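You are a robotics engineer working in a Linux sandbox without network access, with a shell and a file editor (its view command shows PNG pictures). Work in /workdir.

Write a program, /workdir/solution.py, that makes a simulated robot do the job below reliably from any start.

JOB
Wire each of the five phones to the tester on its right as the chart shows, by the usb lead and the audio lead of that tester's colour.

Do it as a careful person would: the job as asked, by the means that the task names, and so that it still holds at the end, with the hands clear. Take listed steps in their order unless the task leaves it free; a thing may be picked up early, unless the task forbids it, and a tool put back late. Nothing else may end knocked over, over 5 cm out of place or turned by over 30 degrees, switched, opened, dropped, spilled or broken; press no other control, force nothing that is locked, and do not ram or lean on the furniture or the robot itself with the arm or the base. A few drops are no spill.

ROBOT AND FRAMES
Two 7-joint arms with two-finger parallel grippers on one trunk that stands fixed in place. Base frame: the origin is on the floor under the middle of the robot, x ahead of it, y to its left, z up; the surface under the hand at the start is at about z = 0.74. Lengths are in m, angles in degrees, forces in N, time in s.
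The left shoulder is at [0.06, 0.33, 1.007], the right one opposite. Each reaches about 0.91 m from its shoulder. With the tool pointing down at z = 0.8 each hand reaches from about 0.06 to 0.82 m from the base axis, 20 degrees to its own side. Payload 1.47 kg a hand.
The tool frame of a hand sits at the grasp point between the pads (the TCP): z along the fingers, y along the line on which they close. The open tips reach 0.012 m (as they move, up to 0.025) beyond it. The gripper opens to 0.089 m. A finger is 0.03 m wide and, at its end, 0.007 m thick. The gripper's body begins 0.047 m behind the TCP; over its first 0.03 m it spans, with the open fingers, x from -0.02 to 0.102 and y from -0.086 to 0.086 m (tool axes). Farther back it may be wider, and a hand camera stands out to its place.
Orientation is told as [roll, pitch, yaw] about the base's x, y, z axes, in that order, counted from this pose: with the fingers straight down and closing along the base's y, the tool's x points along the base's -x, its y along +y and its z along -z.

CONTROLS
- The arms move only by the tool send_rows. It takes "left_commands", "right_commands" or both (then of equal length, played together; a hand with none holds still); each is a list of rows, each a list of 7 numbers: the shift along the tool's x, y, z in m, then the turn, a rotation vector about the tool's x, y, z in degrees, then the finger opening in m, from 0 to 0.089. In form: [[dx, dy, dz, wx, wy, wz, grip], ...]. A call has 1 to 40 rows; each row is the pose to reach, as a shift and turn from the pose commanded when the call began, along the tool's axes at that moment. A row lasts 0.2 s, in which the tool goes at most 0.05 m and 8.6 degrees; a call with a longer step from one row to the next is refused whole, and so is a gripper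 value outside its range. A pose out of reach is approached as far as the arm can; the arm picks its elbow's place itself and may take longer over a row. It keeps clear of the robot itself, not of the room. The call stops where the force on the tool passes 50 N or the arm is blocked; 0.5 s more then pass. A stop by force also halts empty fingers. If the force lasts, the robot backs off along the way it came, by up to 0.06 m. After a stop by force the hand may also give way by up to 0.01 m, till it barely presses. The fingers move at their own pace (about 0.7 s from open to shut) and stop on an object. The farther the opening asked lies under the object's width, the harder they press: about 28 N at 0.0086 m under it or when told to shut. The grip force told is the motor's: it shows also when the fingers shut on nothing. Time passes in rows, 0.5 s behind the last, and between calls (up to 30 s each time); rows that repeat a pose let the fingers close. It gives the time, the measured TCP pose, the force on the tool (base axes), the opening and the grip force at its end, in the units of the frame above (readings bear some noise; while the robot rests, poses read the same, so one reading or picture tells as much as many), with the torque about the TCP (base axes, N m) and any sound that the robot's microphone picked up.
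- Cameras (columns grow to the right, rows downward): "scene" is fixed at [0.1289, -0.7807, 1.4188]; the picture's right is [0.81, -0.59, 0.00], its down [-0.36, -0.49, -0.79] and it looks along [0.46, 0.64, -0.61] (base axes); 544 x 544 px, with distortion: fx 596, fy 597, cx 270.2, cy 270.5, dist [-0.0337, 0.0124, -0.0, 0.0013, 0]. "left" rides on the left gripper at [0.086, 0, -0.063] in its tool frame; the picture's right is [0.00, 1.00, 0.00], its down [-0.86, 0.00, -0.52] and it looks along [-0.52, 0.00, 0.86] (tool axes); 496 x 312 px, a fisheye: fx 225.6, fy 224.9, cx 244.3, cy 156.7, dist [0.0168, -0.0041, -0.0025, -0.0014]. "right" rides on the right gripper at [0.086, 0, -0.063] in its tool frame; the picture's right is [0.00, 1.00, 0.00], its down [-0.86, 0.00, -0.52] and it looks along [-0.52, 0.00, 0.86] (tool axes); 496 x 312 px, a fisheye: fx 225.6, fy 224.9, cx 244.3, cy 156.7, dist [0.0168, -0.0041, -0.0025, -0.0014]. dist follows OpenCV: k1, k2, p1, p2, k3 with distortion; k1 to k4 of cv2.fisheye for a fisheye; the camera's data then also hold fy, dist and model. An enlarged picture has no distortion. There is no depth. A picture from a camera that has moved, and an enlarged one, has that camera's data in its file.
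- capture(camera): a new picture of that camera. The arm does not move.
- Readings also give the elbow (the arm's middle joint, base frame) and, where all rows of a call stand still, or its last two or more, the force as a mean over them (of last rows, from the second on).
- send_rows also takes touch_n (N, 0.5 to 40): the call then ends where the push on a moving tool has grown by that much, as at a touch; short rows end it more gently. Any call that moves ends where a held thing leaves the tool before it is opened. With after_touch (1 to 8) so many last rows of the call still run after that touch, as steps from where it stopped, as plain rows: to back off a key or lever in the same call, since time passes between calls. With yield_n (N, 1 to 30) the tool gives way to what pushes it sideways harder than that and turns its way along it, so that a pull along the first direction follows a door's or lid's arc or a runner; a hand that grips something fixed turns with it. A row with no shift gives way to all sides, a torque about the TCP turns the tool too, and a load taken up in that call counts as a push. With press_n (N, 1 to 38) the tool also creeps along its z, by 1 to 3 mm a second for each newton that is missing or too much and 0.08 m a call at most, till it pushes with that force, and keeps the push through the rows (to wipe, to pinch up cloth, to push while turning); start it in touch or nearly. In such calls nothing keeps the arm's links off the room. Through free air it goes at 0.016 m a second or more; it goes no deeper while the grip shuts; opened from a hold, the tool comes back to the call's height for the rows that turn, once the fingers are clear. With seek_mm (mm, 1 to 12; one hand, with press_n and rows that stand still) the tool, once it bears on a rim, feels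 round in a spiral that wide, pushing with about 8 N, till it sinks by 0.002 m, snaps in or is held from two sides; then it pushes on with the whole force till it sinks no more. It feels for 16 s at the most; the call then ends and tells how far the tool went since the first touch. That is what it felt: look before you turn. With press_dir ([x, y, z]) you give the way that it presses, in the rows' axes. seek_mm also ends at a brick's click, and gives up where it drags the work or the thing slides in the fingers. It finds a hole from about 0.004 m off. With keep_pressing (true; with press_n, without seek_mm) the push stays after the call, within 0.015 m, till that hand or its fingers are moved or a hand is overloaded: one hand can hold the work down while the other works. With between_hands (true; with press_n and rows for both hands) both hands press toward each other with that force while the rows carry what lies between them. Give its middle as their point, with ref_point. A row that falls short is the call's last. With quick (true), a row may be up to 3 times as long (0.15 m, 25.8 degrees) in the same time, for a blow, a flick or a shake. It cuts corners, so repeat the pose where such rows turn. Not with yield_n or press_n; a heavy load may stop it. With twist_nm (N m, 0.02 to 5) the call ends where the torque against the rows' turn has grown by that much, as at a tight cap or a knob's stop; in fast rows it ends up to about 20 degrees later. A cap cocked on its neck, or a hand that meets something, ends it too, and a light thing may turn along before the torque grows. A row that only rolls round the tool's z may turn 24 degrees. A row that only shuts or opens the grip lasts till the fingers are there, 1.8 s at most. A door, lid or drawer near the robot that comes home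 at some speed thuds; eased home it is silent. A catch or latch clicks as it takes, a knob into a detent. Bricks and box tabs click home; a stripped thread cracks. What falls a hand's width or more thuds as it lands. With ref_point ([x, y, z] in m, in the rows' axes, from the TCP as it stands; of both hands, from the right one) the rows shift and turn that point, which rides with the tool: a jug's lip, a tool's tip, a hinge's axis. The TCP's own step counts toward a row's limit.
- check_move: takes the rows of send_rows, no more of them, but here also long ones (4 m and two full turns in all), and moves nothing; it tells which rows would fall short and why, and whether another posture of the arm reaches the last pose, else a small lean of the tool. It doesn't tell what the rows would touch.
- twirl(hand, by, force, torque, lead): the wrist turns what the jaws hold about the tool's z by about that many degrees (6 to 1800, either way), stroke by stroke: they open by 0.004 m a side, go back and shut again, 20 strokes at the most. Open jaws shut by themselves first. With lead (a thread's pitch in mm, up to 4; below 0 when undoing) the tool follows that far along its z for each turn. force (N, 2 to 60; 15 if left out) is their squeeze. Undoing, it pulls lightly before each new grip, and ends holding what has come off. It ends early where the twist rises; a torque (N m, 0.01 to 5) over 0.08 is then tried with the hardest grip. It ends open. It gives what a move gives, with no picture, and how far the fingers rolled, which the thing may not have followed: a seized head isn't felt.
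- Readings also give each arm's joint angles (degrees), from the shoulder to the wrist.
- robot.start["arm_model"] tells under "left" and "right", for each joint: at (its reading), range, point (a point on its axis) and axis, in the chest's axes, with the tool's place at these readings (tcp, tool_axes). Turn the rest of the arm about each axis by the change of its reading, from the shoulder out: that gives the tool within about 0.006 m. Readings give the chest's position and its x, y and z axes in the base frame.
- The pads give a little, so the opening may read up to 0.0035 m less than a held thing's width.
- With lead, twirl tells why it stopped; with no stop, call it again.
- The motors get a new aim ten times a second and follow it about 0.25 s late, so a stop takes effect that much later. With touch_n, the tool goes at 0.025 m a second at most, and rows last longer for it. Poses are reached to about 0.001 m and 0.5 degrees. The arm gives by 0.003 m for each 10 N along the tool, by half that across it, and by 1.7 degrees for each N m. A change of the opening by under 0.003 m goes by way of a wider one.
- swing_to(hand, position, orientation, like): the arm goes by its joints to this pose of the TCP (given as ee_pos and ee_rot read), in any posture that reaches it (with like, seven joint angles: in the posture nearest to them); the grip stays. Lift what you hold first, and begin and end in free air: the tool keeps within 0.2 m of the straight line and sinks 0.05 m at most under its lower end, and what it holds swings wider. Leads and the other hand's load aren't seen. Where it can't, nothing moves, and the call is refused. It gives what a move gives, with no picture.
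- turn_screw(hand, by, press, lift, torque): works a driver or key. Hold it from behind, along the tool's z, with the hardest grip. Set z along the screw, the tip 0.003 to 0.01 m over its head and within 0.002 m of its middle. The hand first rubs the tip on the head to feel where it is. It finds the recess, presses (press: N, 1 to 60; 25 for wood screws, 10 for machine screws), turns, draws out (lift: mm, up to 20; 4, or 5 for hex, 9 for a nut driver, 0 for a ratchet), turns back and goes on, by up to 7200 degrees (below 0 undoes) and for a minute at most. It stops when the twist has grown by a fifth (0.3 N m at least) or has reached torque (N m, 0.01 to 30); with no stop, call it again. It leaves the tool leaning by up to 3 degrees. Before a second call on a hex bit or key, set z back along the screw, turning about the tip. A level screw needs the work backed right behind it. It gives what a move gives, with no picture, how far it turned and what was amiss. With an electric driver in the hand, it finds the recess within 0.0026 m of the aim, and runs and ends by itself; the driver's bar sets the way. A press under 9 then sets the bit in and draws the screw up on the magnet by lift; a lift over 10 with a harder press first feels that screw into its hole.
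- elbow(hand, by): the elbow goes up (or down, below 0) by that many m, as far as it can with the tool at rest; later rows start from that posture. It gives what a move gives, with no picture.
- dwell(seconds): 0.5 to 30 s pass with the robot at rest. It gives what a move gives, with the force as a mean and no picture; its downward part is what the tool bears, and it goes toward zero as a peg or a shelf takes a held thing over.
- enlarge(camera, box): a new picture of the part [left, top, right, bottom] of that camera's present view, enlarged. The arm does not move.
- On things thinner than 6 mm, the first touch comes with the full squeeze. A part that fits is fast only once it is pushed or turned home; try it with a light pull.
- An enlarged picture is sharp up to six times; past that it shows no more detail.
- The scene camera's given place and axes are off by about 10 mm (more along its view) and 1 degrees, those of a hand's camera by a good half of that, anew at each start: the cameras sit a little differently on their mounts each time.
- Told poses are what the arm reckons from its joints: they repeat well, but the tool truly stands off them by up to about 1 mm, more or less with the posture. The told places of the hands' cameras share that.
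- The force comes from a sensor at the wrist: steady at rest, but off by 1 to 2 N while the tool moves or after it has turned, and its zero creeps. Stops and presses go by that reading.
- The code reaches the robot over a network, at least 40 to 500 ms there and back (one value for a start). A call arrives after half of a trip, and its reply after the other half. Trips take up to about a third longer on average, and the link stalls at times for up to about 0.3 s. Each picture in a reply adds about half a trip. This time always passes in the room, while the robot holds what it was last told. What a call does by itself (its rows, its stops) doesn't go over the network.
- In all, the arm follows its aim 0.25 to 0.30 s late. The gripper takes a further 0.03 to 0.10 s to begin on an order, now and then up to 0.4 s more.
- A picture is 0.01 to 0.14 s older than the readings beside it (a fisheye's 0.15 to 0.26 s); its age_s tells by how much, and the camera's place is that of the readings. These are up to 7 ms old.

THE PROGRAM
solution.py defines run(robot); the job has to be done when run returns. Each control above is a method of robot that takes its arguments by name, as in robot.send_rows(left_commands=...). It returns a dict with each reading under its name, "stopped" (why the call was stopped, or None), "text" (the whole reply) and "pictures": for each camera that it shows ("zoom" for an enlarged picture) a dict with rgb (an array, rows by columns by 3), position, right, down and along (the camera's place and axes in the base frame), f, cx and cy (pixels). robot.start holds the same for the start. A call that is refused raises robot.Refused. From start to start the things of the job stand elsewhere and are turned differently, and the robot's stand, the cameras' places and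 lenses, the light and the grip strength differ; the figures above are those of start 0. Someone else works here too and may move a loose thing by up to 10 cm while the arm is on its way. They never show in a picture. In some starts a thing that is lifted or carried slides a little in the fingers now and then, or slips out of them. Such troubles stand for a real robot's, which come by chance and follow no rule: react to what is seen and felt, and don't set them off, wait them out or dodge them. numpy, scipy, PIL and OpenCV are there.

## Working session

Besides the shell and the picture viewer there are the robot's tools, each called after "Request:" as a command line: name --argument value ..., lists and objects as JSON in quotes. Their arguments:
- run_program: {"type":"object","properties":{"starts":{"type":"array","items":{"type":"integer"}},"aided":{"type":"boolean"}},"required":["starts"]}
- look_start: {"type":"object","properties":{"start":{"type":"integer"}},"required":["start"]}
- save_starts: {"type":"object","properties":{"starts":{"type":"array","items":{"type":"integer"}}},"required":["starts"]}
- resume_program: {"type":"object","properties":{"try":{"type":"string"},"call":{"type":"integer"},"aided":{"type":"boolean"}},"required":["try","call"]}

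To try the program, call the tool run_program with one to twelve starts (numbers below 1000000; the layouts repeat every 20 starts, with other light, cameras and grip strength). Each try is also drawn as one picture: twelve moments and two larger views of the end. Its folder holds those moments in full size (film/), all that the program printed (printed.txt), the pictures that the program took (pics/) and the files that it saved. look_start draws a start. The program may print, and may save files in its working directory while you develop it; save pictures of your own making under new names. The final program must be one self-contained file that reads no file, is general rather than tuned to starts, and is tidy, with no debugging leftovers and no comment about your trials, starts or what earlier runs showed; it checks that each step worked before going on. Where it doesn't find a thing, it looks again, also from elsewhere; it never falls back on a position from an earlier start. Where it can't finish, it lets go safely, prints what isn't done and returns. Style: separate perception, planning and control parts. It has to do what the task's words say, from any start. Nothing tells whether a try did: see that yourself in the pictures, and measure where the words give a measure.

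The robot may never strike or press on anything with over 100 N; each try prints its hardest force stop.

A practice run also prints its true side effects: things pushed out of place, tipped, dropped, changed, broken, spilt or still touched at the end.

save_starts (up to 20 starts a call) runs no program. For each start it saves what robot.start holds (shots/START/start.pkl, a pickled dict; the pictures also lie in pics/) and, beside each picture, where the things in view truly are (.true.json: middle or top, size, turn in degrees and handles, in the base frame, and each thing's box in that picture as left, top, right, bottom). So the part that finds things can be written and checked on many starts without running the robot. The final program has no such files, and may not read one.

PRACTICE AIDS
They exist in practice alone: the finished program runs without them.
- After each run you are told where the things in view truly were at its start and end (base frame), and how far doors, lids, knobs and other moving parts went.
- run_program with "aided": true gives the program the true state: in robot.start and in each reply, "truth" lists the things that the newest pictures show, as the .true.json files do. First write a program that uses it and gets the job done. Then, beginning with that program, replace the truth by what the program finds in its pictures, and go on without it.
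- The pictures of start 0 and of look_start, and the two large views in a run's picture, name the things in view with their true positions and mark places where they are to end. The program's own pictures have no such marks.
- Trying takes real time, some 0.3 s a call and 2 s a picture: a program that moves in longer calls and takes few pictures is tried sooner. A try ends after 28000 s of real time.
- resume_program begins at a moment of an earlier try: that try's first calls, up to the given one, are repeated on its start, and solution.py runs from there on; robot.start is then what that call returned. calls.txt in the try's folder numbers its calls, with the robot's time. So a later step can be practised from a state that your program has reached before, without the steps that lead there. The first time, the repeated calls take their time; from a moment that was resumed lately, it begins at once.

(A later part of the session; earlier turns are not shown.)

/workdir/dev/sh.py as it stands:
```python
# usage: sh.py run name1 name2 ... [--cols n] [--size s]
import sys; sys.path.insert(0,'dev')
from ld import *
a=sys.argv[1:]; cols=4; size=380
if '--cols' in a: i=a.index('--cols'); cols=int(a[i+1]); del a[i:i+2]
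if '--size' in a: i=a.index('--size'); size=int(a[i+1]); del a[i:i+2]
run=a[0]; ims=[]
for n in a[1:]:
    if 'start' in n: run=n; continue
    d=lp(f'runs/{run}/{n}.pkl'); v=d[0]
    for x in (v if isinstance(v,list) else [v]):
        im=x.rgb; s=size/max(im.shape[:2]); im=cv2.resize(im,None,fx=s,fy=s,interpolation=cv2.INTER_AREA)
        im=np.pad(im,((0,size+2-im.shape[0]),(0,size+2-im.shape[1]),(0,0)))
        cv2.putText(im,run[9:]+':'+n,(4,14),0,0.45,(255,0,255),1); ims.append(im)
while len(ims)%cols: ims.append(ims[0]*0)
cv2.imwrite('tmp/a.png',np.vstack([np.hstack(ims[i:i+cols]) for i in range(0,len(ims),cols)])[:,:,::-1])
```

Request:
run_program --starts '[172,173,174,175,176,177,178,179,180,181,186,191]'

```text
start 172: the program did not end by itself; ended at 1546 s after 701 calls; force stops 0; side effects: the physics blew up; tr red charging lead is still touched; tr red audio lead is still touched; pressed on glass top with the arm or base; picture: runs/035_start172/film.png
truly, at the start (base frame, m): red charging lead middle [0.534, 0.235, 0.745]; red small usb plug middle [0.633, 0.234, 0.744], turned -104.0 degrees; red wide usb plug middle [0.623, 0.193, 0.744], turned -104.0 degrees; red audio lead middle [0.46, 0.241, 0.742]; red audio plug middle [0.545, 0.3, 0.744], turned -67.0 degrees; red audio plug middle [0.56, 0.264, 0.744], turned -67.0 degrees; yellow charging lead middle [0.504, 0.317, 0.743]; yellow small usb plug middle [0.574, 0.389, 0.744], turned -57.0 degrees; yellow wide usb plug middle [0.596, 0.353, 0.744], turned -58.0 degrees; yellow audio lead middle [0.554, 0.03, 0.742]; yellow audio plug middle [0.651, 0.064, 0.744], turned -83.0 degrees; yellow audio plug middle [0.657, 0.023, 0.744], turned -83.0 degrees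; green charging lead middle [0.541, -0.12, 0.742]; green small usb plug middle [0.638, -0.097, 0.744], turned -88.0 degrees; green wide usb plug middle [0.64, -0.139, 0.744], turned -88.0 degrees; green audio lead middle [0.503, 0.163, 0.742]

start 173: the program ran to its end; ended at 1203 s after 581 calls; force stops 0; side effects: none; picture: runs/035_start173/film.png
truly, at the start (base frame, m): red charging lead middle [0.505, 0.273, 0.742]; red small usb plug middle [0.605, 0.285, 0.744], turned -95.0 degrees; red wide usb plug middle [0.601, 0.243, 0.744], turned -95.0 degrees; red audio lead middle [0.526, 0.342, 0.742]; red audio plug middle [0.628, 0.356, 0.744], turned -94.0 degrees; red audio plug middle [0.625, 0.314, 0.744], turned -94.0 degrees; yellow charging lead middle [0.533, 0.43, 0.742]; yellow small usb plug middle [0.633, 0.434, 0.744], turned -100.0 degrees; yellow wide usb plug middle [0.625, 0.393, 0.744], turned -100.0 degrees; yellow audio lead middle [0.498, 0.106, 0.742]; yellow audio plug middle [0.601, 0.117, 0.744], turned -96.0 degrees; yellow audio plug middle [0.597, 0.075, 0.744], turned -96.0 degrees; green charging lead middle [0.536, -0.042, 0.743]; green small usb plug middle [0.638, -0.052, 0.744], turned -102.0 degrees; green wide usb plug middle [0.622, -0.087, 0.744], turned -106.0 degrees; green audio lead middle [0.477, 0.165, 0.742]
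truly, at the end (base frame, m): red charging lead middle [0.594, 0.38, 0.76]; red small usb plug middle [0.689, 0.406, 0.776], turned -90.0 degrees; red wide usb plug middle [0.689, 0.347, 0.776], turned -90.0 degrees; red audio lead middle [0.597, 0.376, 0.758]; red audio plug middle [0.693, 0.432, 0.776], turned -90.0 degrees; red audio plug middle [0.693, 0.315, 0.776], turned -90.0 degrees; yellow charging lead middle [0.593, 0.217, 0.76]; yellow small usb plug middle [0.689, 0.248, 0.776], turned -90.0 degrees; yellow wide usb plug middle [0.689, 0.189, 0.776], turned -90.0 degrees; yellow audio lead middle [0.597, 0.216, 0.758]; yellow audio plug middle [0.693, 0.274, 0.776], turned -90.0 degrees; yellow audio plug middle [0.693, 0.157, 0.776], turned -90.0 degrees; green charging lead middle [0.594, 0.062, 0.759]; green small usb plug middle [0.689, 0.09, 0.776], turned -90.0 degrees; green wide usb plug middle [0.689, 0.031, 0.776], turned -90.0 degrees; green audio lead middle [0.596, 0.057, 0.762]
All plugs are seated.
wall 1524 cpu 125 moves 12 seeks 0 setbacks 5

start 174: the program ran to its end; ended at 1591 s after 643 calls; force stops 0; side effects: none; picture: runs/035_start174/film.png
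truly, at the start (base frame, m): red charging lead middle [0.431, 0.058, 0.742]; red small usb plug middle [0.53, 0.073, 0.744], turned -94.0 degrees; red wide usb plug middle [0.527, 0.031, 0.744], turned -94.0 degrees; red audio lead middle [0.497, 0.106, 0.742]; red audio plug middle [0.592, 0.138, 0.744], turned -75.0 degrees; red audio plug middle [0.603, 0.097, 0.744], turned -75.0 degrees; yellow charging lead middle [0.483, 0.233, 0.742]; yellow small usb plug middle [0.582, 0.247, 0.744], turned -94.0 degrees; yellow wide usb plug middle [0.579, 0.205, 0.744], turned -94.0 degrees; yellow audio lead middle [0.513, -0.121, 0.742]; yellow audio plug middle [0.611, -0.087, 0.744], turned -82.0 degrees; yellow audio plug middle [0.614, -0.128, 0.744], turned -84.0 degrees; green charging lead middle [0.515, -0.253, 0.742]; green small usb plug middle [0.614, -0.24, 0.744], turned -94.0 degrees; green wide usb plug middle [0.611, -0.281, 0.744], turned -94.0 degrees; green audio lead middle [0.521, 0.001, 0.742]
truly, at the end (base frame, m): red charging lead middle [0.544, 0.178, 0.76]; red small usb plug middle [0.639, 0.206, 0.776], turned -90.0 degrees; red wide usb plug middle [0.639, 0.147, 0.776], turned -90.0 degrees; red audio lead middle [0.547, 0.18, 0.758]; red audio plug middle [0.643, 0.232, 0.776], turned -90.0 degrees; red audio plug middle [0.643, 0.115, 0.776], turned -90.0 degrees; yellow charging lead middle [0.543, 0.018, 0.759]; yellow small usb plug middle [0.639, 0.048, 0.776], turned -90.0 degrees; yellow wide usb plug middle [0.639, -0.011, 0.776], turned -90.0 degrees; yellow audio lead middle [0.547, 0.016, 0.758]; yellow audio plug middle [0.643, 0.074, 0.776], turned -90.0 degrees; yellow audio plug middle [0.643, -0.043, 0.776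], turned -90.0 degrees; green charging lead middle [0.544, -0.134, 0.758]; green small usb plug middle [0.639, -0.109, 0.776], turned -90.0 degrees; green wide usb plug middle [0.639, -0.169, 0.776], turned -90.0 degrees; green audio lead middle [0.563, -0.175, 0.758]
All plugs are seated.
wall 1875 cpu 137 moves 16 seeks 0 setbacks 2

start 175: the program ran to its end; ended at 1541 s after 846 calls; force stops 0; side effects: none; picture: runs/035_start175/film.png
truly, at the start (base frame, m): red charging lead middle [0.473, 0.14, 0.742]; red small usb plug middle [0.567, 0.174, 0.744], turned -83.0 degrees; red wide usb plug middle [0.572, 0.132, 0.744], turned -83.0 degrees; red audio lead middle [0.447, 0.254, 0.742]; red audio plug middle [0.548, 0.275, 0.744], turned -90.0 degrees; red audio plug middle [0.548, 0.233, 0.744], turned -90.0 degrees; yellow charging lead middle [0.446, 0.315, 0.742]; yellow small usb plug middle [0.54, 0.35, 0.744], turned -81.0 degrees; yellow wide usb plug middle [0.546, 0.308, 0.744], turned -81.0 degrees; yellow audio lead middle [0.456, 0.043, 0.744]; yellow audio plug middle [0.556, 0.014, 0.744], turned -115.0 degrees; yellow audio plug middle [0.534, -0.022, 0.744], turned -115.0 degrees; green charging lead middle [0.486, -0.154, 0.742]; green small usb plug middle [0.586, -0.143, 0.744], turned -95.0 degrees; green wide usb plug middle [0.582, -0.184, 0.744], turned -95.0 degrees; green audio lead middle [0.454, 0.081, 0.742]
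truly, at the end (base frame, m): red charging lead middle [0.544, 0.28, 0.759]; red small usb plug middle [0.639, 0.306, 0.776], turned -90.0 degrees; red wide usb plug middle [0.639, 0.247, 0.776], turned -90.0 degrees; red audio lead middle [0.547, 0.27, 0.757]; red audio plug middle [0.643, 0.332, 0.776], turned -90.0 degrees; red audio plug middle [0.643, 0.215, 0.776], turned -90.0 degrees; yellow charging lead middle [0.547, 0.133, 0.762]; yellow small usb plug middle [0.639, 0.148, 0.776], turned -90.0 degrees; yellow wide usb plug middle [0.639, 0.089, 0.776], turned -90.0 degrees; yellow audio lead middle [0.546, 0.118, 0.759]; yellow audio plug middle [0.643, 0.174, 0.776], turned -90.0 degrees; yellow audio plug middle [0.643, 0.057, 0.776], turned -90.0 degrees; green charging lead middle [0.544, -0.044, 0.759]; green small usb plug middle [0.639, -0.009, 0.776], turned -90.0 degrees; green wide usb plug middle [0.639, -0.069, 0.776], turned -90.0 degrees; green audio lead middle [0.546, -0.039, 0.76]
All plugs are seated.
wall 2098 cpu 180 moves 20 seeks 1 setbacks 6

start 176: the program ran to its end; ended at 1285 s after 603 calls; force stops 0; side effects: none; picture: runs/035_start176/film.png
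truly, at the start (base frame, m): red charging lead middle [0.396, 0.128, 0.742]; red small usb plug middle [0.496, 0.129, 0.744], turned -102.0 degrees; red wide usb plug middle [0.487, 0.088, 0.744], turned -102.0 degrees; red audio lead middle [0.347, 0.245, 0.742]; red audio plug middle [0.443, 0.208, 0.744], turned -123.0 degrees; red audio plug middle [0.421, 0.173, 0.744], turned -123.0 degrees; yellow charging lead middle [0.371, 0.316, 0.742]; yellow small usb plug middle [0.469, 0.3, 0.744], turned -111.0 degrees; yellow wide usb plug middle [0.454, 0.261, 0.744], turned -111.0 degrees; yellow audio lead middle [0.343, -0.017, 0.743]; yellow audio plug middle [0.446, -0.032, 0.744], turned -109.0 degrees; yellow audio plug middle [0.431, -0.07, 0.744], turned -110.0 degrees; green charging lead middle [0.365, -0.196, 0.743]; green small usb plug middle [0.463, -0.204, 0.744], turned -104.0 degrees; green wide usb plug middle [0.455, -0.241, 0.744], turned -108.0 degrees; green audio lead middle [0.369, 0.018, 0.742]
truly, at the end (base frame, m): red charging lead middle [0.443, 0.225, 0.76]; red small usb plug middle [0.539, 0.256, 0.776], turned -90.0 degrees; red wide usb plug middle [0.539, 0.197, 0.776], turned -90.0 degrees; red audio lead middle [0.446, 0.223, 0.759]; red audio plug middle [0.543, 0.282, 0.776], turned -90.0 degrees; red audio plug middle [0.543, 0.165, 0.776], turned -90.0 degrees; yellow charging lead middle [0.444, 0.066, 0.76]; yellow small usb plug middle [0.539, 0.098, 0.776], turned -90.0 degrees; yellow wide usb plug middle [0.539, 0.039, 0.776], turned -90.0 degrees; yellow audio lead middle [0.447, 0.065, 0.758]; yellow audio plug middle [0.543, 0.124, 0.776], turned -90.0 degrees; yellow audio plug middle [0.543, 0.007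, 0.776], turned -90.0 degrees; green charging lead middle [0.444, -0.087, 0.76]; green small usb plug middle [0.539, -0.06, 0.776], turned -90.0 degrees; green wide usb plug middle [0.539, -0.119, 0.776], turned -90.0 degrees; green audio lead middle [0.447, -0.094, 0.758]
All plugs are seated.
wall 1737 cpu 123 moves 13 seeks 1 setbacks 0

start 177: the program ran to its end; ended at 1208 s after 603 calls; force stops 0; side effects: none; picture: runs/035_start177/film.png
truly, at the start (base frame, m): red charging lead middle [0.381, 0.21, 0.742]; red small usb plug middle [0.478, 0.184, 0.744], turned -117.0 degrees; red wide usb plug middle [0.458, 0.146, 0.744], turned -117.0 degrees; red audio lead middle [0.447, 0.216, 0.745]; red audio plug middle [0.549, 0.222, 0.744], turned -99.0 degrees; red audio plug middle [0.542, 0.18, 0.744], turned -99.0 degrees; yellow charging lead middle [0.393, 0.304, 0.742]; yellow small usb plug middle [0.484, 0.346, 0.744], turned -78.0 degrees; yellow wide usb plug middle [0.493, 0.304, 0.744], turned -78.0 degrees; yellow audio lead middle [0.416, -0.033, 0.742]; yellow audio plug middle [0.507, 0.016, 0.744], turned -73.0 degrees; yellow audio plug middle [0.519, -0.024, 0.744], turned -73.0 degrees; green charging lead middle [0.371, -0.154, 0.742]; green small usb plug middle [0.47, -0.144, 0.744], turned -96.0 degrees; green wide usb plug middle [0.465, -0.186, 0.744], turned -96.0 degrees; green audio lead middle [0.448, 0.106, 0.742]
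truly, at the end (base frame, m): red charging lead middle [0.494, 0.274, 0.76]; red small usb plug middle [0.589, 0.306, 0.776], turned -90.0 degrees; red wide usb plug middle [0.589, 0.247, 0.776], turned -90.0 degrees; red audio lead middle [0.497, 0.27, 0.76]; red audio plug middle [0.593, 0.332, 0.776], turned -90.0 degrees; red audio plug middle [0.593, 0.215, 0.776], turned -90.0 degrees; yellow charging lead middle [0.494, 0.116, 0.759]; yellow small usb plug middle [0.589, 0.148, 0.776], turned -90.0 degrees; yellow wide usb plug middle [0.589, 0.089, 0.776], turned -90.0 degrees; yellow audio lead middle [0.497, 0.12, 0.76]; yellow audio plug middle [0.593, 0.174, 0.776], turned -90.0 degrees; yellow audio plug middle [0.593, 0.057, 0.776], turned -90.0 degrees; green charging lead middle [0.493, -0.04, 0.759]; green small usb plug middle [0.589, -0.01, 0.776], turned -90.0 degrees; green wide usb plug middle [0.589, -0.069, 0.775], turned -90.0 degrees; green audio lead middle [0.498, -0.053, 0.759]
All plugs are seated.
wall 1574 cpu 119 moves 12 seeks 0 setbacks 1

start 178: the program ran to its end; ended at 1567 s after 892 calls; force stops 0; side effects: none; picture: runs/035_start178/film.png
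truly, at the start (base frame, m): red charging lead middle [0.402, 0.2, 0.742]; red small usb plug middle [0.501, 0.185, 0.744], turned -111.0 degrees; red wide usb plug middle [0.486, 0.146, 0.744], turned -111.0 degrees; red audio lead middle [0.452, 0.311, 0.745]; red audio plug middle [0.551, 0.287, 0.744], turned -115.0 degrees; red audio plug middle [0.533, 0.249, 0.744], turned -115.0 degrees; yellow charging lead middle [0.373, 0.336, 0.742]; yellow small usb plug middle [0.473, 0.333, 0.744], turned -103.0 degrees; yellow wide usb plug middle [0.463, 0.292, 0.744], turned -103.0 degrees; yellow audio lead middle [0.422, 0.01, 0.742]; yellow audio plug middle [0.525, 0.007, 0.744], turned -104.0 degrees; yellow audio plug middle [0.515, -0.034, 0.744], turned -104.0 degrees; green charging lead middle [0.374, -0.147, 0.742]; green small usb plug middle [0.474, -0.143, 0.744], turned -100.0 degrees; green wide usb plug middle [0.467, -0.185, 0.744], turned -100.0 degrees; green audio lead middle [0.412, 0.072, 0.742]
truly, at the end (base frame, m): red charging lead middle [0.493, 0.278, 0.76]; red small usb plug middle [0.589, 0.306, 0.776], turned -90.0 degrees; red wide usb plug middle [0.589, 0.247, 0.776], turned -90.0 degrees; red audio lead middle [0.496, 0.273, 0.76]; red audio plug middle [0.593, 0.332, 0.776], turned -90.0 degrees; red audio plug middle [0.593, 0.215, 0.776], turned -90.0 degrees; yellow charging lead middle [0.494, 0.12, 0.758]; yellow small usb plug middle [0.589, 0.148, 0.776], turned -90.0 degrees; yellow wide usb plug middle [0.589, 0.089, 0.776], turned -90.0 degrees; yellow audio lead middle [0.496, 0.116, 0.761]; yellow audio plug middle [0.593, 0.174, 0.776], turned -90.0 degrees; yellow audio plug middle [0.593, 0.057, 0.776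], turned -90.0 degrees; green charging lead middle [0.494, -0.036, 0.76]; green small usb plug middle [0.589, -0.01, 0.776], turned -90.0 degrees; green wide usb plug middle [0.589, -0.069, 0.776], turned -90.0 degrees; green audio lead middle [0.497, -0.032, 0.763]
Not done: purple usb lead into the phone.
wall 2029 cpu 167 moves 19 seeks 0 setbacks 16

start 179: the program ran to its end; ended at 1522 s after 632 calls; force stops 0; side effects: none; picture: runs/035_start179/film.png
truly, at the start (base frame, m): red charging lead middle [0.559, 0.168, 0.742]; red small usb plug middle [0.659, 0.175, 0.744], turned -98.0 degrees; red wide usb plug middle [0.652, 0.134, 0.744], turned -98.0 degrees; red audio lead middle [0.57, 0.265, 0.742]; red audio plug middle [0.656, 0.325, 0.744], turned -90.0 degrees; red audio plug middle [0.656, 0.283, 0.744], turned -90.0 degrees; yellow charging lead middle [0.461, 0.287, 0.742]; yellow small usb plug middle [0.553, 0.325, 0.744], turned -79.0 degrees; yellow wide usb plug middle [0.56, 0.284, 0.744], turned -79.0 degrees; yellow audio lead middle [0.55, -0.038, 0.742]; yellow audio plug middle [0.648, -0.005, 0.744], turned -83.0 degrees; yellow audio plug middle [0.653, -0.046, 0.744], turned -83.0 degrees; green charging lead middle [0.467, -0.135, 0.742]; green small usb plug middle [0.567, -0.131, 0.744], turned -100.0 degrees; green wide usb plug middle [0.559, -0.173, 0.744], turned -100.0 degrees; green audio lead middle [0.542, 0.061, 0.742]
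truly, at the end (base frame, m): red charging lead middle [0.594, 0.28, 0.76]; red small usb plug middle [0.689, 0.306, 0.776], turned -90.0 degrees; red wide usb plug middle [0.689, 0.247, 0.776], turned -90.0 degrees; red audio lead middle [0.603, 0.254, 0.759]; red audio plug middle [0.693, 0.332, 0.776], turned -90.0 degrees; red audio plug middle [0.693, 0.215, 0.776], turned -90.0 degrees; yellow charging lead middle [0.594, 0.118, 0.758]; yellow small usb plug middle [0.689, 0.148, 0.776], turned -90.0 degrees; yellow wide usb plug middle [0.689, 0.089, 0.776], turned -90.0 degrees; yellow audio lead middle [0.596, 0.117, 0.761]; yellow audio plug middle [0.693, 0.174, 0.776], turned -90.0 degrees; yellow audio plug middle [0.693, 0.057, 0.776], turned -90.0 degrees; green charging lead middle [0.595, -0.048, 0.759]; green small usb plug middle [0.689, -0.01, 0.776], turned -90.0 degrees; green wide usb plug middle [0.689, -0.069, 0.776], turned -90.0 degrees; green audio lead middle [0.596, -0.04, 0.76]
All plugs are seated.
wall 1792 cpu 128 moves 15 seeks 0 setbacks 1

start 180: the program ran to its end; ended at 1608 s after 870 calls; force stops 0; side effects: none; picture: runs/035_start180/film.png
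truly, at the start (base frame, m): red charging lead middle [0.37, 0.101, 0.743]; red small usb plug middle [0.468, 0.123, 0.744], turned -90.0 degrees; red wide usb plug middle [0.468, 0.081, 0.744], turned -90.0 degrees; red audio lead middle [0.34, 0.16, 0.742]; red audio plug middle [0.433, 0.205, 0.744], turned -76.0 degrees; red audio plug middle [0.443, 0.164, 0.744], turned -76.0 degrees; yellow charging lead middle [0.398, 0.369, 0.742]; yellow small usb plug middle [0.495, 0.345, 0.744], turned -116.0 degrees; yellow wide usb plug middle [0.477, 0.307, 0.744], turned -116.0 degrees; yellow audio lead middle [0.387, 0.027, 0.742]; yellow audio plug middle [0.489, 0.011, 0.744], turned -110.0 degrees; yellow audio plug middle [0.474, -0.029, 0.744], turned -109.0 degrees; green charging lead middle [0.405, -0.165, 0.742]; green small usb plug middle [0.504, -0.15, 0.744], turned -93.0 degrees; green wide usb plug middle [0.501, -0.192, 0.744], turned -93.0 degrees; green audio lead middle [0.44, 0.123, 0.742]
truly, at the end (base frame, m): red charging lead middle [0.494, 0.279, 0.759]; red small usb plug middle [0.589, 0.306, 0.776], turned -90.0 degrees; red wide usb plug middle [0.589, 0.247, 0.776], turned -90.0 degrees; red audio lead middle [0.497, 0.27, 0.758]; red audio plug middle [0.593, 0.332, 0.776], turned -90.0 degrees; red audio plug middle [0.593, 0.215, 0.776], turned -90.0 degrees; yellow charging lead middle [0.552, 0.069, 0.757]; yellow small usb plug middle [0.589, 0.148, 0.776], turned -90.0 degrees; yellow wide usb plug middle [0.589, 0.089, 0.777], turned -91.0 degrees; yellow audio lead middle [0.496, 0.116, 0.758]; yellow audio plug middle [0.593, 0.174, 0.776], turned -90.0 degrees; yellow audio plug middle [0.593, 0.057, 0.776],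 turned -90.0 degrees; green charging lead middle [0.495, -0.038, 0.757]; green small usb plug middle [0.589, -0.009, 0.776], turned -90.0 degrees; green wide usb plug middle [0.589, -0.069, 0.776], turned -90.0 degrees; green audio lead middle [0.496, -0.043, 0.761]
Not done: purple usb lead into the phone.
wall 2053 cpu 178 moves 21 seeks 0 setbacks 16

start 181: the program ran to its end; ended at 1595 s after 869 calls; force stops 0; side effects: none; picture: runs/035_start181/film.png
truly, at the start (base frame, m): red charging lead middle [0.445, 0.115, 0.742]; red small usb plug middle [0.53, 0.173, 0.744], turned -66.0 degrees; red wide usb plug middle [0.54, 0.134, 0.745], turned -64.0 degrees; red audio lead middle [0.499, 0.301, 0.742]; red audio plug middle [0.598, 0.27, 0.744], turned -119.0 degrees; red audio plug middle [0.577, 0.233, 0.744], turned -119.0 degrees; yellow charging lead middle [0.397, 0.339, 0.742]; yellow small usb plug middle [0.495, 0.353, 0.744], turned -94.0 degrees; yellow wide usb plug middle [0.493, 0.311, 0.745], turned -94.0 degrees; yellow audio lead middle [0.493, -0.007, 0.742]; yellow audio plug middle [0.59, 0.027, 0.744], turned -82.0 degrees; yellow audio plug middle [0.595, -0.014, 0.744], turned -82.0 degrees; green charging lead middle [0.479, -0.193, 0.742]; green small usb plug middle [0.568, -0.148, 0.744], turned -75.0 degrees; green wide usb plug middle [0.579, -0.188, 0.744], turned -75.0 degrees; green audio lead middle [0.513, 0.087, 0.743]
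truly, at the end (base frame, m): red charging lead middle [0.545, 0.284, 0.761]; red small usb plug middle [0.639, 0.306, 0.776], turned -90.0 degrees; red wide usb plug middle [0.639, 0.247, 0.776], turned -90.0 degrees; red audio lead middle [0.546, 0.274, 0.759]; red audio plug middle [0.643, 0.332, 0.776], turned -90.0 degrees; red audio plug middle [0.643, 0.215, 0.776], turned -90.0 degrees; yellow charging lead middle [0.545, 0.108, 0.759]; yellow small usb plug middle [0.639, 0.148, 0.776], turned -90.0 degrees; yellow wide usb plug middle [0.639, 0.089, 0.776], turned -90.0 degrees; yellow audio lead middle [0.546, 0.118, 0.76]; yellow audio plug middle [0.643, 0.174, 0.776], turned -90.0 degrees; yellow audio plug middle [0.643, 0.057, 0.776], turned -90.0 degrees; green charging lead middle [0.545, -0.033, 0.757]; green small usb plug middle [0.639, -0.009, 0.776], turned -90.0 degrees; green wide usb plug middle [0.639, -0.069, 0.776], turned -90.0 degrees; green audio lead middle [0.547, -0.037, 0.759]
All plugs are seated.
wall 2076 cpu 187 moves 21 seeks 0 setbacks 9

start 186: the program ran to its end; ended at 1721 s after 973 calls; force stops 0; side effects: none; picture: runs/035_start186/film.png
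truly, at the start (base frame, m): red charging lead middle [0.383, 0.128, 0.742]; red small usb plug middle [0.46, 0.192, 0.744], turned -62.0 degrees; red wide usb plug middle [0.479, 0.155, 0.744], turned -62.0 degrees; red audio lead middle [0.446, 0.279, 0.742]; red audio plug middle [0.549, 0.284, 0.744], turned -99.0 degrees; red audio plug middle [0.542, 0.243, 0.744], turned -99.0 degrees; yellow charging lead middle [0.366, 0.352, 0.742]; yellow small usb plug middle [0.463, 0.327, 0.744], turned -116.0 degrees; yellow wide usb plug middle [0.443, 0.29, 0.745], turned -116.0 degrees; yellow audio lead middle [0.439, -0.007, 0.742]; yellow audio plug middle [0.537, 0.026, 0.744], turned -83.0 degrees; yellow audio plug middle [0.542, -0.016, 0.744], turned -83.0 degrees; green charging lead middle [0.384, -0.184, 0.743]; green small usb plug middle [0.478, -0.154, 0.744], turned -86.0 degrees; green wide usb plug middle [0.486, -0.193, 0.744], turned -83.0 degrees; green audio lead middle [0.363, 0.01, 0.743]
truly, at the end (base frame, m): red charging lead middle [0.493, 0.275, 0.759]; red small usb plug middle [0.589, 0.306, 0.776], turned -90.0 degrees; red wide usb plug middle [0.589, 0.247, 0.776], turned -90.0 degrees; red audio lead middle [0.497, 0.273, 0.757]; red audio plug middle [0.593, 0.332, 0.776], turned -90.0 degrees; red audio plug middle [0.593, 0.215, 0.776], turned -90.0 degrees; yellow charging lead middle [0.51, 0.148, 0.761]; yellow small usb plug middle [0.589, 0.149, 0.776], turned -90.0 degrees; yellow wide usb plug middle [0.589, 0.089, 0.776], turned -90.0 degrees; yellow audio lead middle [0.52, 0.157, 0.759]; yellow audio plug middle [0.593, 0.174, 0.776], turned -90.0 degrees; yellow audio plug middle [0.593, 0.057, 0.776],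 turned -90.0 degrees; green charging lead middle [0.492, -0.093, 0.752]; green small usb plug middle [0.548, -0.012, 0.744], turned -33.0 degrees; green wide usb plug middle [0.589, -0.069, 0.776], turned -90.0 degrees; green audio lead middle [0.496, -0.043, 0.761]
Not done: green usb lead into the phone.
wall 2193 cpu 188 moves 32 seeks 1 setbacks 21

start 191: the program ran to its end; ended at 1425 s after 660 calls; force stops 0; side effects: none; picture: runs/035_start191/film.png
truly, at the start (base frame, m): red charging lead middle [0.327, 0.141, 0.743]; red small usb plug middle [0.418, 0.187, 0.744], turned -72.0 degrees; red wide usb plug middle [0.424, 0.149, 0.744], turned -75.0 degrees; red audio lead middle [0.405, 0.246, 0.742]; red audio plug middle [0.498, 0.291, 0.744], turned -76.0 degrees; red audio plug middle [0.508, 0.25, 0.744], turned -76.0 degrees; yellow charging lead middle [0.312, 0.372, 0.742]; yellow small usb plug middle [0.405, 0.335, 0.744], turned -124.0 degrees; yellow wide usb plug middle [0.381, 0.301, 0.744], turned -124.0 degrees; yellow audio lead middle [0.374, 0.018, 0.742]; yellow audio plug middle [0.477, 0.006, 0.744], turned -109.0 degrees; yellow audio plug middle [0.463, -0.034, 0.744], turned -109.0 degrees; green charging lead middle [0.312, -0.15, 0.744]; green small usb plug middle [0.409, -0.146, 0.744], turned -98.0 degrees; green wide usb plug middle [0.409, -0.182, 0.745], turned -100.0 degrees; green audio lead middle [0.401, 0.141, 0.742]
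truly, at the end (base frame, m): red charging lead middle [0.444, 0.277, 0.76]; red small usb plug middle [0.539, 0.306, 0.776], turned -90.0 degrees; red wide usb plug middle [0.539, 0.247, 0.776], turned -90.0 degrees; red audio lead middle [0.446, 0.274, 0.759]; red audio plug middle [0.543, 0.332, 0.776], turned -91.0 degrees; red audio plug middle [0.543, 0.215, 0.776], turned -90.0 degrees; yellow charging lead middle [0.443, 0.117, 0.761]; yellow small usb plug middle [0.539, 0.148, 0.776], turned -90.0 degrees; yellow wide usb plug middle [0.538, 0.089, 0.777], turned -90.0 degrees; yellow audio lead middle [0.446, 0.117, 0.761]; yellow audio plug middle [0.543, 0.174, 0.776], turned -90.0 degrees; yellow audio plug middle [0.543, 0.057, 0.776], turned -90.0 degrees; green charging lead middle [0.444, -0.039, 0.759]; green small usb plug middle [0.539, -0.009, 0.776], turned -90.0 degrees; green wide usb plug middle [0.539, -0.069, 0.776], turned -90.0 degrees; green audio lead middle [0.446, -0.043, 0.761]
All plugs are seated.
wall 2191 cpu 153 moves 18 seeks 0 setbacks 4
```

```bash
cd /workdir && cp tmp/clean_v12.py solution.py; python3 dev/an.py 035_start172 035_start178 035_start180 035_start186 | cut -c1-2600; tail -12 runs/035_start172/log.txt | cut -c1-250
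```

```text
== 035_start172: [s1 18 bap/rr] [s2 16 pup/rr] pup/r put/r [s5 12 bap/rr] pap/rr [s7 8 gup/rr] pap/r [s9 -8 pat/rc !MISS] pat/r bat/r bap/r [s13 15 gup/rr] bup/rr but/r bup/r [s17 13 yap/lP] gat/r gap/l [s20 14 gup/rr] [s21 16 yat/lP !GONE] [s22 19 gup/l p0] gut/r~0 [s24 19 rut/lP] yap/l yat/lb yat/l~1 [s28 14 rap/lr] [s29 8 yut/lb] [s30 10 yut/lb] [s31 10 yut/l p18 !MISS] [s32 8 rup/l] rut/lb rut/l [s35 15 yup/lr] yup/l yut/l~-13 [s38 13 rat/l p-18 !MISS] [s39 13 rat/lb] [s40 9 rap/lr] rat/l [s42 -18 rap/l p-1 !CAUGHT]
== 035_start178: [s1 16 yup/lr] rat/l rap/l rup/lr rut/l rup/l~0 [s7 18 gap/lr] [s8 9 yup/lr] yut/l yup/l yap/lr yap/l yat/l~-2 [s14 10 bup/lr] gup/rr gup/r gut/r gap/lr [s19 1 gap/l p-3 DROOP6] gat/r~-22 [s21 14 pap/rr] bup/rr but/r bup/r [s25 13 pup/rr !MISS] [s26 16 pup/rr] bap/rr bap/r bat/r pap/rr pap/r pat/r pup/rr [s34 11 pup/rr] put/r [s36 -18 pup/r p-3 !SIDE] [s37 -16 pup/r !MISS] [s38 -12 pup/r p-13 !SIDE] [s39 -8 pup/r !SIDE] pup/rb [s41 -20 pup/r !SIDE] [s42 -16 pup/r !SIDE] [s43 -12 pup/r p11 !MISS] [s44 -8 pup/r !MISS] [s45 -4 pup/r p0 !SIDE] [s46 -4 pup/rb !MISS] pup/rc [s48 -20 pup/r p10 !SIDE] [s49 -16 pup/r !MISS] [s50 -12 pup/r p-2 !MISS] [s51 -8 pup/r !MISS] [s52 -4 pup/r p-2 !MISS] [s53 NONE] [s54 NONE] [s55 NONE GAPS purple small None wide -0.6/-0.2 audio 0.1/0.2 audio -0.6/0.0 GAPS purple small None GAPS purple small None GAPS purple small None]
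== 035_start180: [s1 13 yut/lP] rap/lr [s3 9 rap/lr] rap/l rat/l rup/lr rup/l rut/l~0 [s9 14 bat/rP] [s10 9 pap/rr] [s11 8 pap/r] pat/r [s13 21 gap/lP] [s14 14 yup/lc] [s15 8 yup/l] yut/l [s17 16 but/rP] [s18 16 but/rP] [s19 14 yap/lr] gup/rr gup/r gut/r but/r bup/l gat/r gap/l yap/lr yap/l yat/l [s30 17 bap/r] put/rP bat/r [s33 7 pup/rr !GONE] [s34 10 put/rb] [s35 12 pup/rr] [s36 16 pup/r p22 !MISS] [s37 12 pup/r !CAUGHT] put/r~0 pup/rc [s40 -20 pup/r !MISS] [s41 -16 pup/r !MISS] [s42 -12 pup/r !MISS] [s43 -8 pup/r !MISS] [s44 -4 pup/r !MISS] [s45 -4 pup/rb !MISS] pup/rc [s47 -20 pup/r p-0 !MISS] [s48 -16 pup/r !MISS] [s49 -12 pup/r !MISS] [s50 -8 pup/r !MISS] [s51 -3 pup/r p0 !MISS] [s52 0 pup/r !MISS] [s53 1 pup/rb !MISS] [s54 NONE] [s55 NONE] [s56 NONE PUSH-F[2.8] GAPS purple small None wide -0.5/0.2 audio 0.2/0.5 audio -0.1/0.1 GAPS purple small None GAPS purple small None GAPS purple small None]
== 035_start186: [s1 8 bap/rr] put/r pup/rb pup/r pap/rr pap/r [s7 -17 pat/r p-16 !MISS] pat/r [s9 9 yup/lr] rat/l rap/l [s12 9 yup/lr] [s13 14 gup/rr] [s14 8 bap/rr] bup/rr [s16 10 bup/rr] [s17 10 but/r] bup/r [s19 13 bap/rr] bap/r bat/r~-22 [s22 13 yup/lr] rup/lr rut/l [s25 -18 rup/l !GONE] rup/l [s27 11 gap/rr] yap/lr yap/l yat/l [s31 10 yut/l] [s32 -19 yup/r PUSH-F[-2.2]] gup/rr gup/r [s35 -20 gut/r PUSH-F[-6.0] SEEK-F[-6.0] !NOTIN] gut/l gat/rr [s38 7 gat/r p21 !HIGH] [s39 11 gat/l DROOP5] [s40 -18 gap/l !CAUGHT POP GAPS green small 0.0/0.6 wide None audio -0.7/-0.3 GAPS green wide None GAPS green wide None] [s41 -15 gap/r !NOROOM] [s42 -12 gap/l PUSH-F[-1.6]] [s43 -3 gut/lc !MISS] [s44 -6 gut/lc !GONE] [s45 -4 gut/lc !GONE] [s46 -3 gut/lc !GONE] [s47 2 gut/lc !GONE] [s48 2 gut/lc !GONE] [s49 3 gut/lc !GONE] [s50 8 gut/lc !GONE] [s51 11 gut/lc !CAUGHT] [s52 13 gut/lc !GONE]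 [s53 16 gut/lc !GONE] [s54 17 gut/lc !CAUGHT] [s55 19 gut/lc !GONE] [s56 20 gut/lc !CAUGHT] [s57 14 gut/lc !CAUGHT] [s58 -6 gut/lc POP GAPS green small None audio 0.3/-0.6 audio 0.8/-0.1 GAPS green small None GAPS green small None GAPS green small None] gut/r [s60 NONE] [s61 NONE] [s62 NONE GAPS green small None wide -0.6/-0.1 audio 0.1/-0.2 audio 0.6/0.0 GAPS green small None GAPS green small None GAPS green small None]
close rap/l was (-95.7,370.3) 38 [('(-95.1,370.9)', 38, '22.1x9.4 m0.26')]
grasp open 27.4 0.003 [38.  0.] PART -1
    l 1534.7 5 [-100.0 365.9 50.0 0.0 0.0 37.5] err [-0.3 0.0 -0.0 0.0 0.0 0.1] F [0.5 0.3 1.7] w 0.0 [ -58   46   63  107  -48   59 -116] e1.20   
    l 1537.2 8 [-100.0 365.9 10.1 0.0 0.0 37.5] err [0.0 -0.5 0.5 0.0 -0.1 0.1] F [0.4 0.1 0.5] w 0.0 [ -56   50   60  108  -53   56 -114] e1.18   
    l 1538.2 1 [-100.7 366.7 10.1 0.0 0.0 37.5] err [0.1 0.2 0.7 0.0 -0.1 0.2] F [ 0.4 -0.2  0.5] w 0.0 [ -56   50   60  108  -53   56 -114] e1.18   
    l 1539.7 2 [-100.7 366.7 10.1 0.0 0.0 37.5] err [0.0 0.1 -0.2 0.0 0.0 0.1] F [-0.2 -0.1  0.2] w 26.7 [ -56   50   60  108  -53   56 -114] e1.18   
    l 1541.3 4 [-100.7 366.7 3.0 0.0 0.0 37.5] err [0.1 0.3 1.4 -0.1 -0.1 0.1] F [0.1 0.1 2.8] w 26.7 [ -56   50   59  108  -53   55 -114] e1.17   
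    l 1543.2 2 [-100.7 366.7 3.0 0.0 0.0 37.5] err [0.2 0.2 0.9 0.1 0.1 -0.0] F [-0.5  5.1  4.5] w 9.3 [ -55   50   59  107  -53   56 -114] e1.17   
    l 1544.2 1 [-100.7 366.7 7.0 0.0 0.0 37.5] err [-0.2 0.0 0.1 0.1 0.0 0.1] F [ 1.1 -0.4  0.3] w 9.6 [ -56   50   59  108  -53   56 -114] e1.18   
    l 1545.9 4 [-119.9 350.7 7.0 0.0 0.0 37.5] err [14.3 9.1 3.4 -0.4 -0.7 0.3] F [2.3 0.  1. ] w 9.6 [ -56   48   60  110  -53   54 -112] e1.18 stopped in row 3 (left hand): the force on the tool changed by as much as was asked; the commanded pose n
SETBACK rap/l the lead is caught or has slipped
    l 1546.1 2 [-105.6 359.8 2.0 -0.4 -0.7 37.8] err [-280.3 -111.2 203.3 -47.9 41.8 7.8] F [ 503665.8 -504666.7 -388678.1] w 20.9 [ -96  -39 -170  192 -142  400 -121] e1.20 stopped in row 1: the simulation cannot go on; the commanded pose is now the
```

```bash
cd /workdir && python3 dev/sv.py 035:178 @-0.3,0.12 33-41 035:180 @-0.3,0.12 32-41 035:172 @0.3,0.12 38-42 035:186 @0,0.12 39-44 57-60 && cp tmp/a.png tmp/b.png; python3 dev/sh.py 035_start178 $(cd runs/035_start178; ls close*.pkl | sed -n '36,41p' | sed 's/.pkl//') --cols 3 --size 400; cp tmp/a.png tmp/c.png; python3 dev/sh.py 035_start180 $(cd runs/035_start180; ls close*.pkl | sed -n '36,41p' | sed 's/.pkl//') --cols 3 --size 400; python3 -c "
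import cv2,numpy as np
a,c=cv2.imread('tmp/a.png'),cv2.imread('tmp/c.png'); w=max(a.shape[1],c.shape[1])
cv2.imwrite('tmp/c.png',np.vstack([np.pad(i,((0,0),(0,w-i.shape[1]),(0,0))) for i in (c,a)]))"
```

```text
(no output)
```

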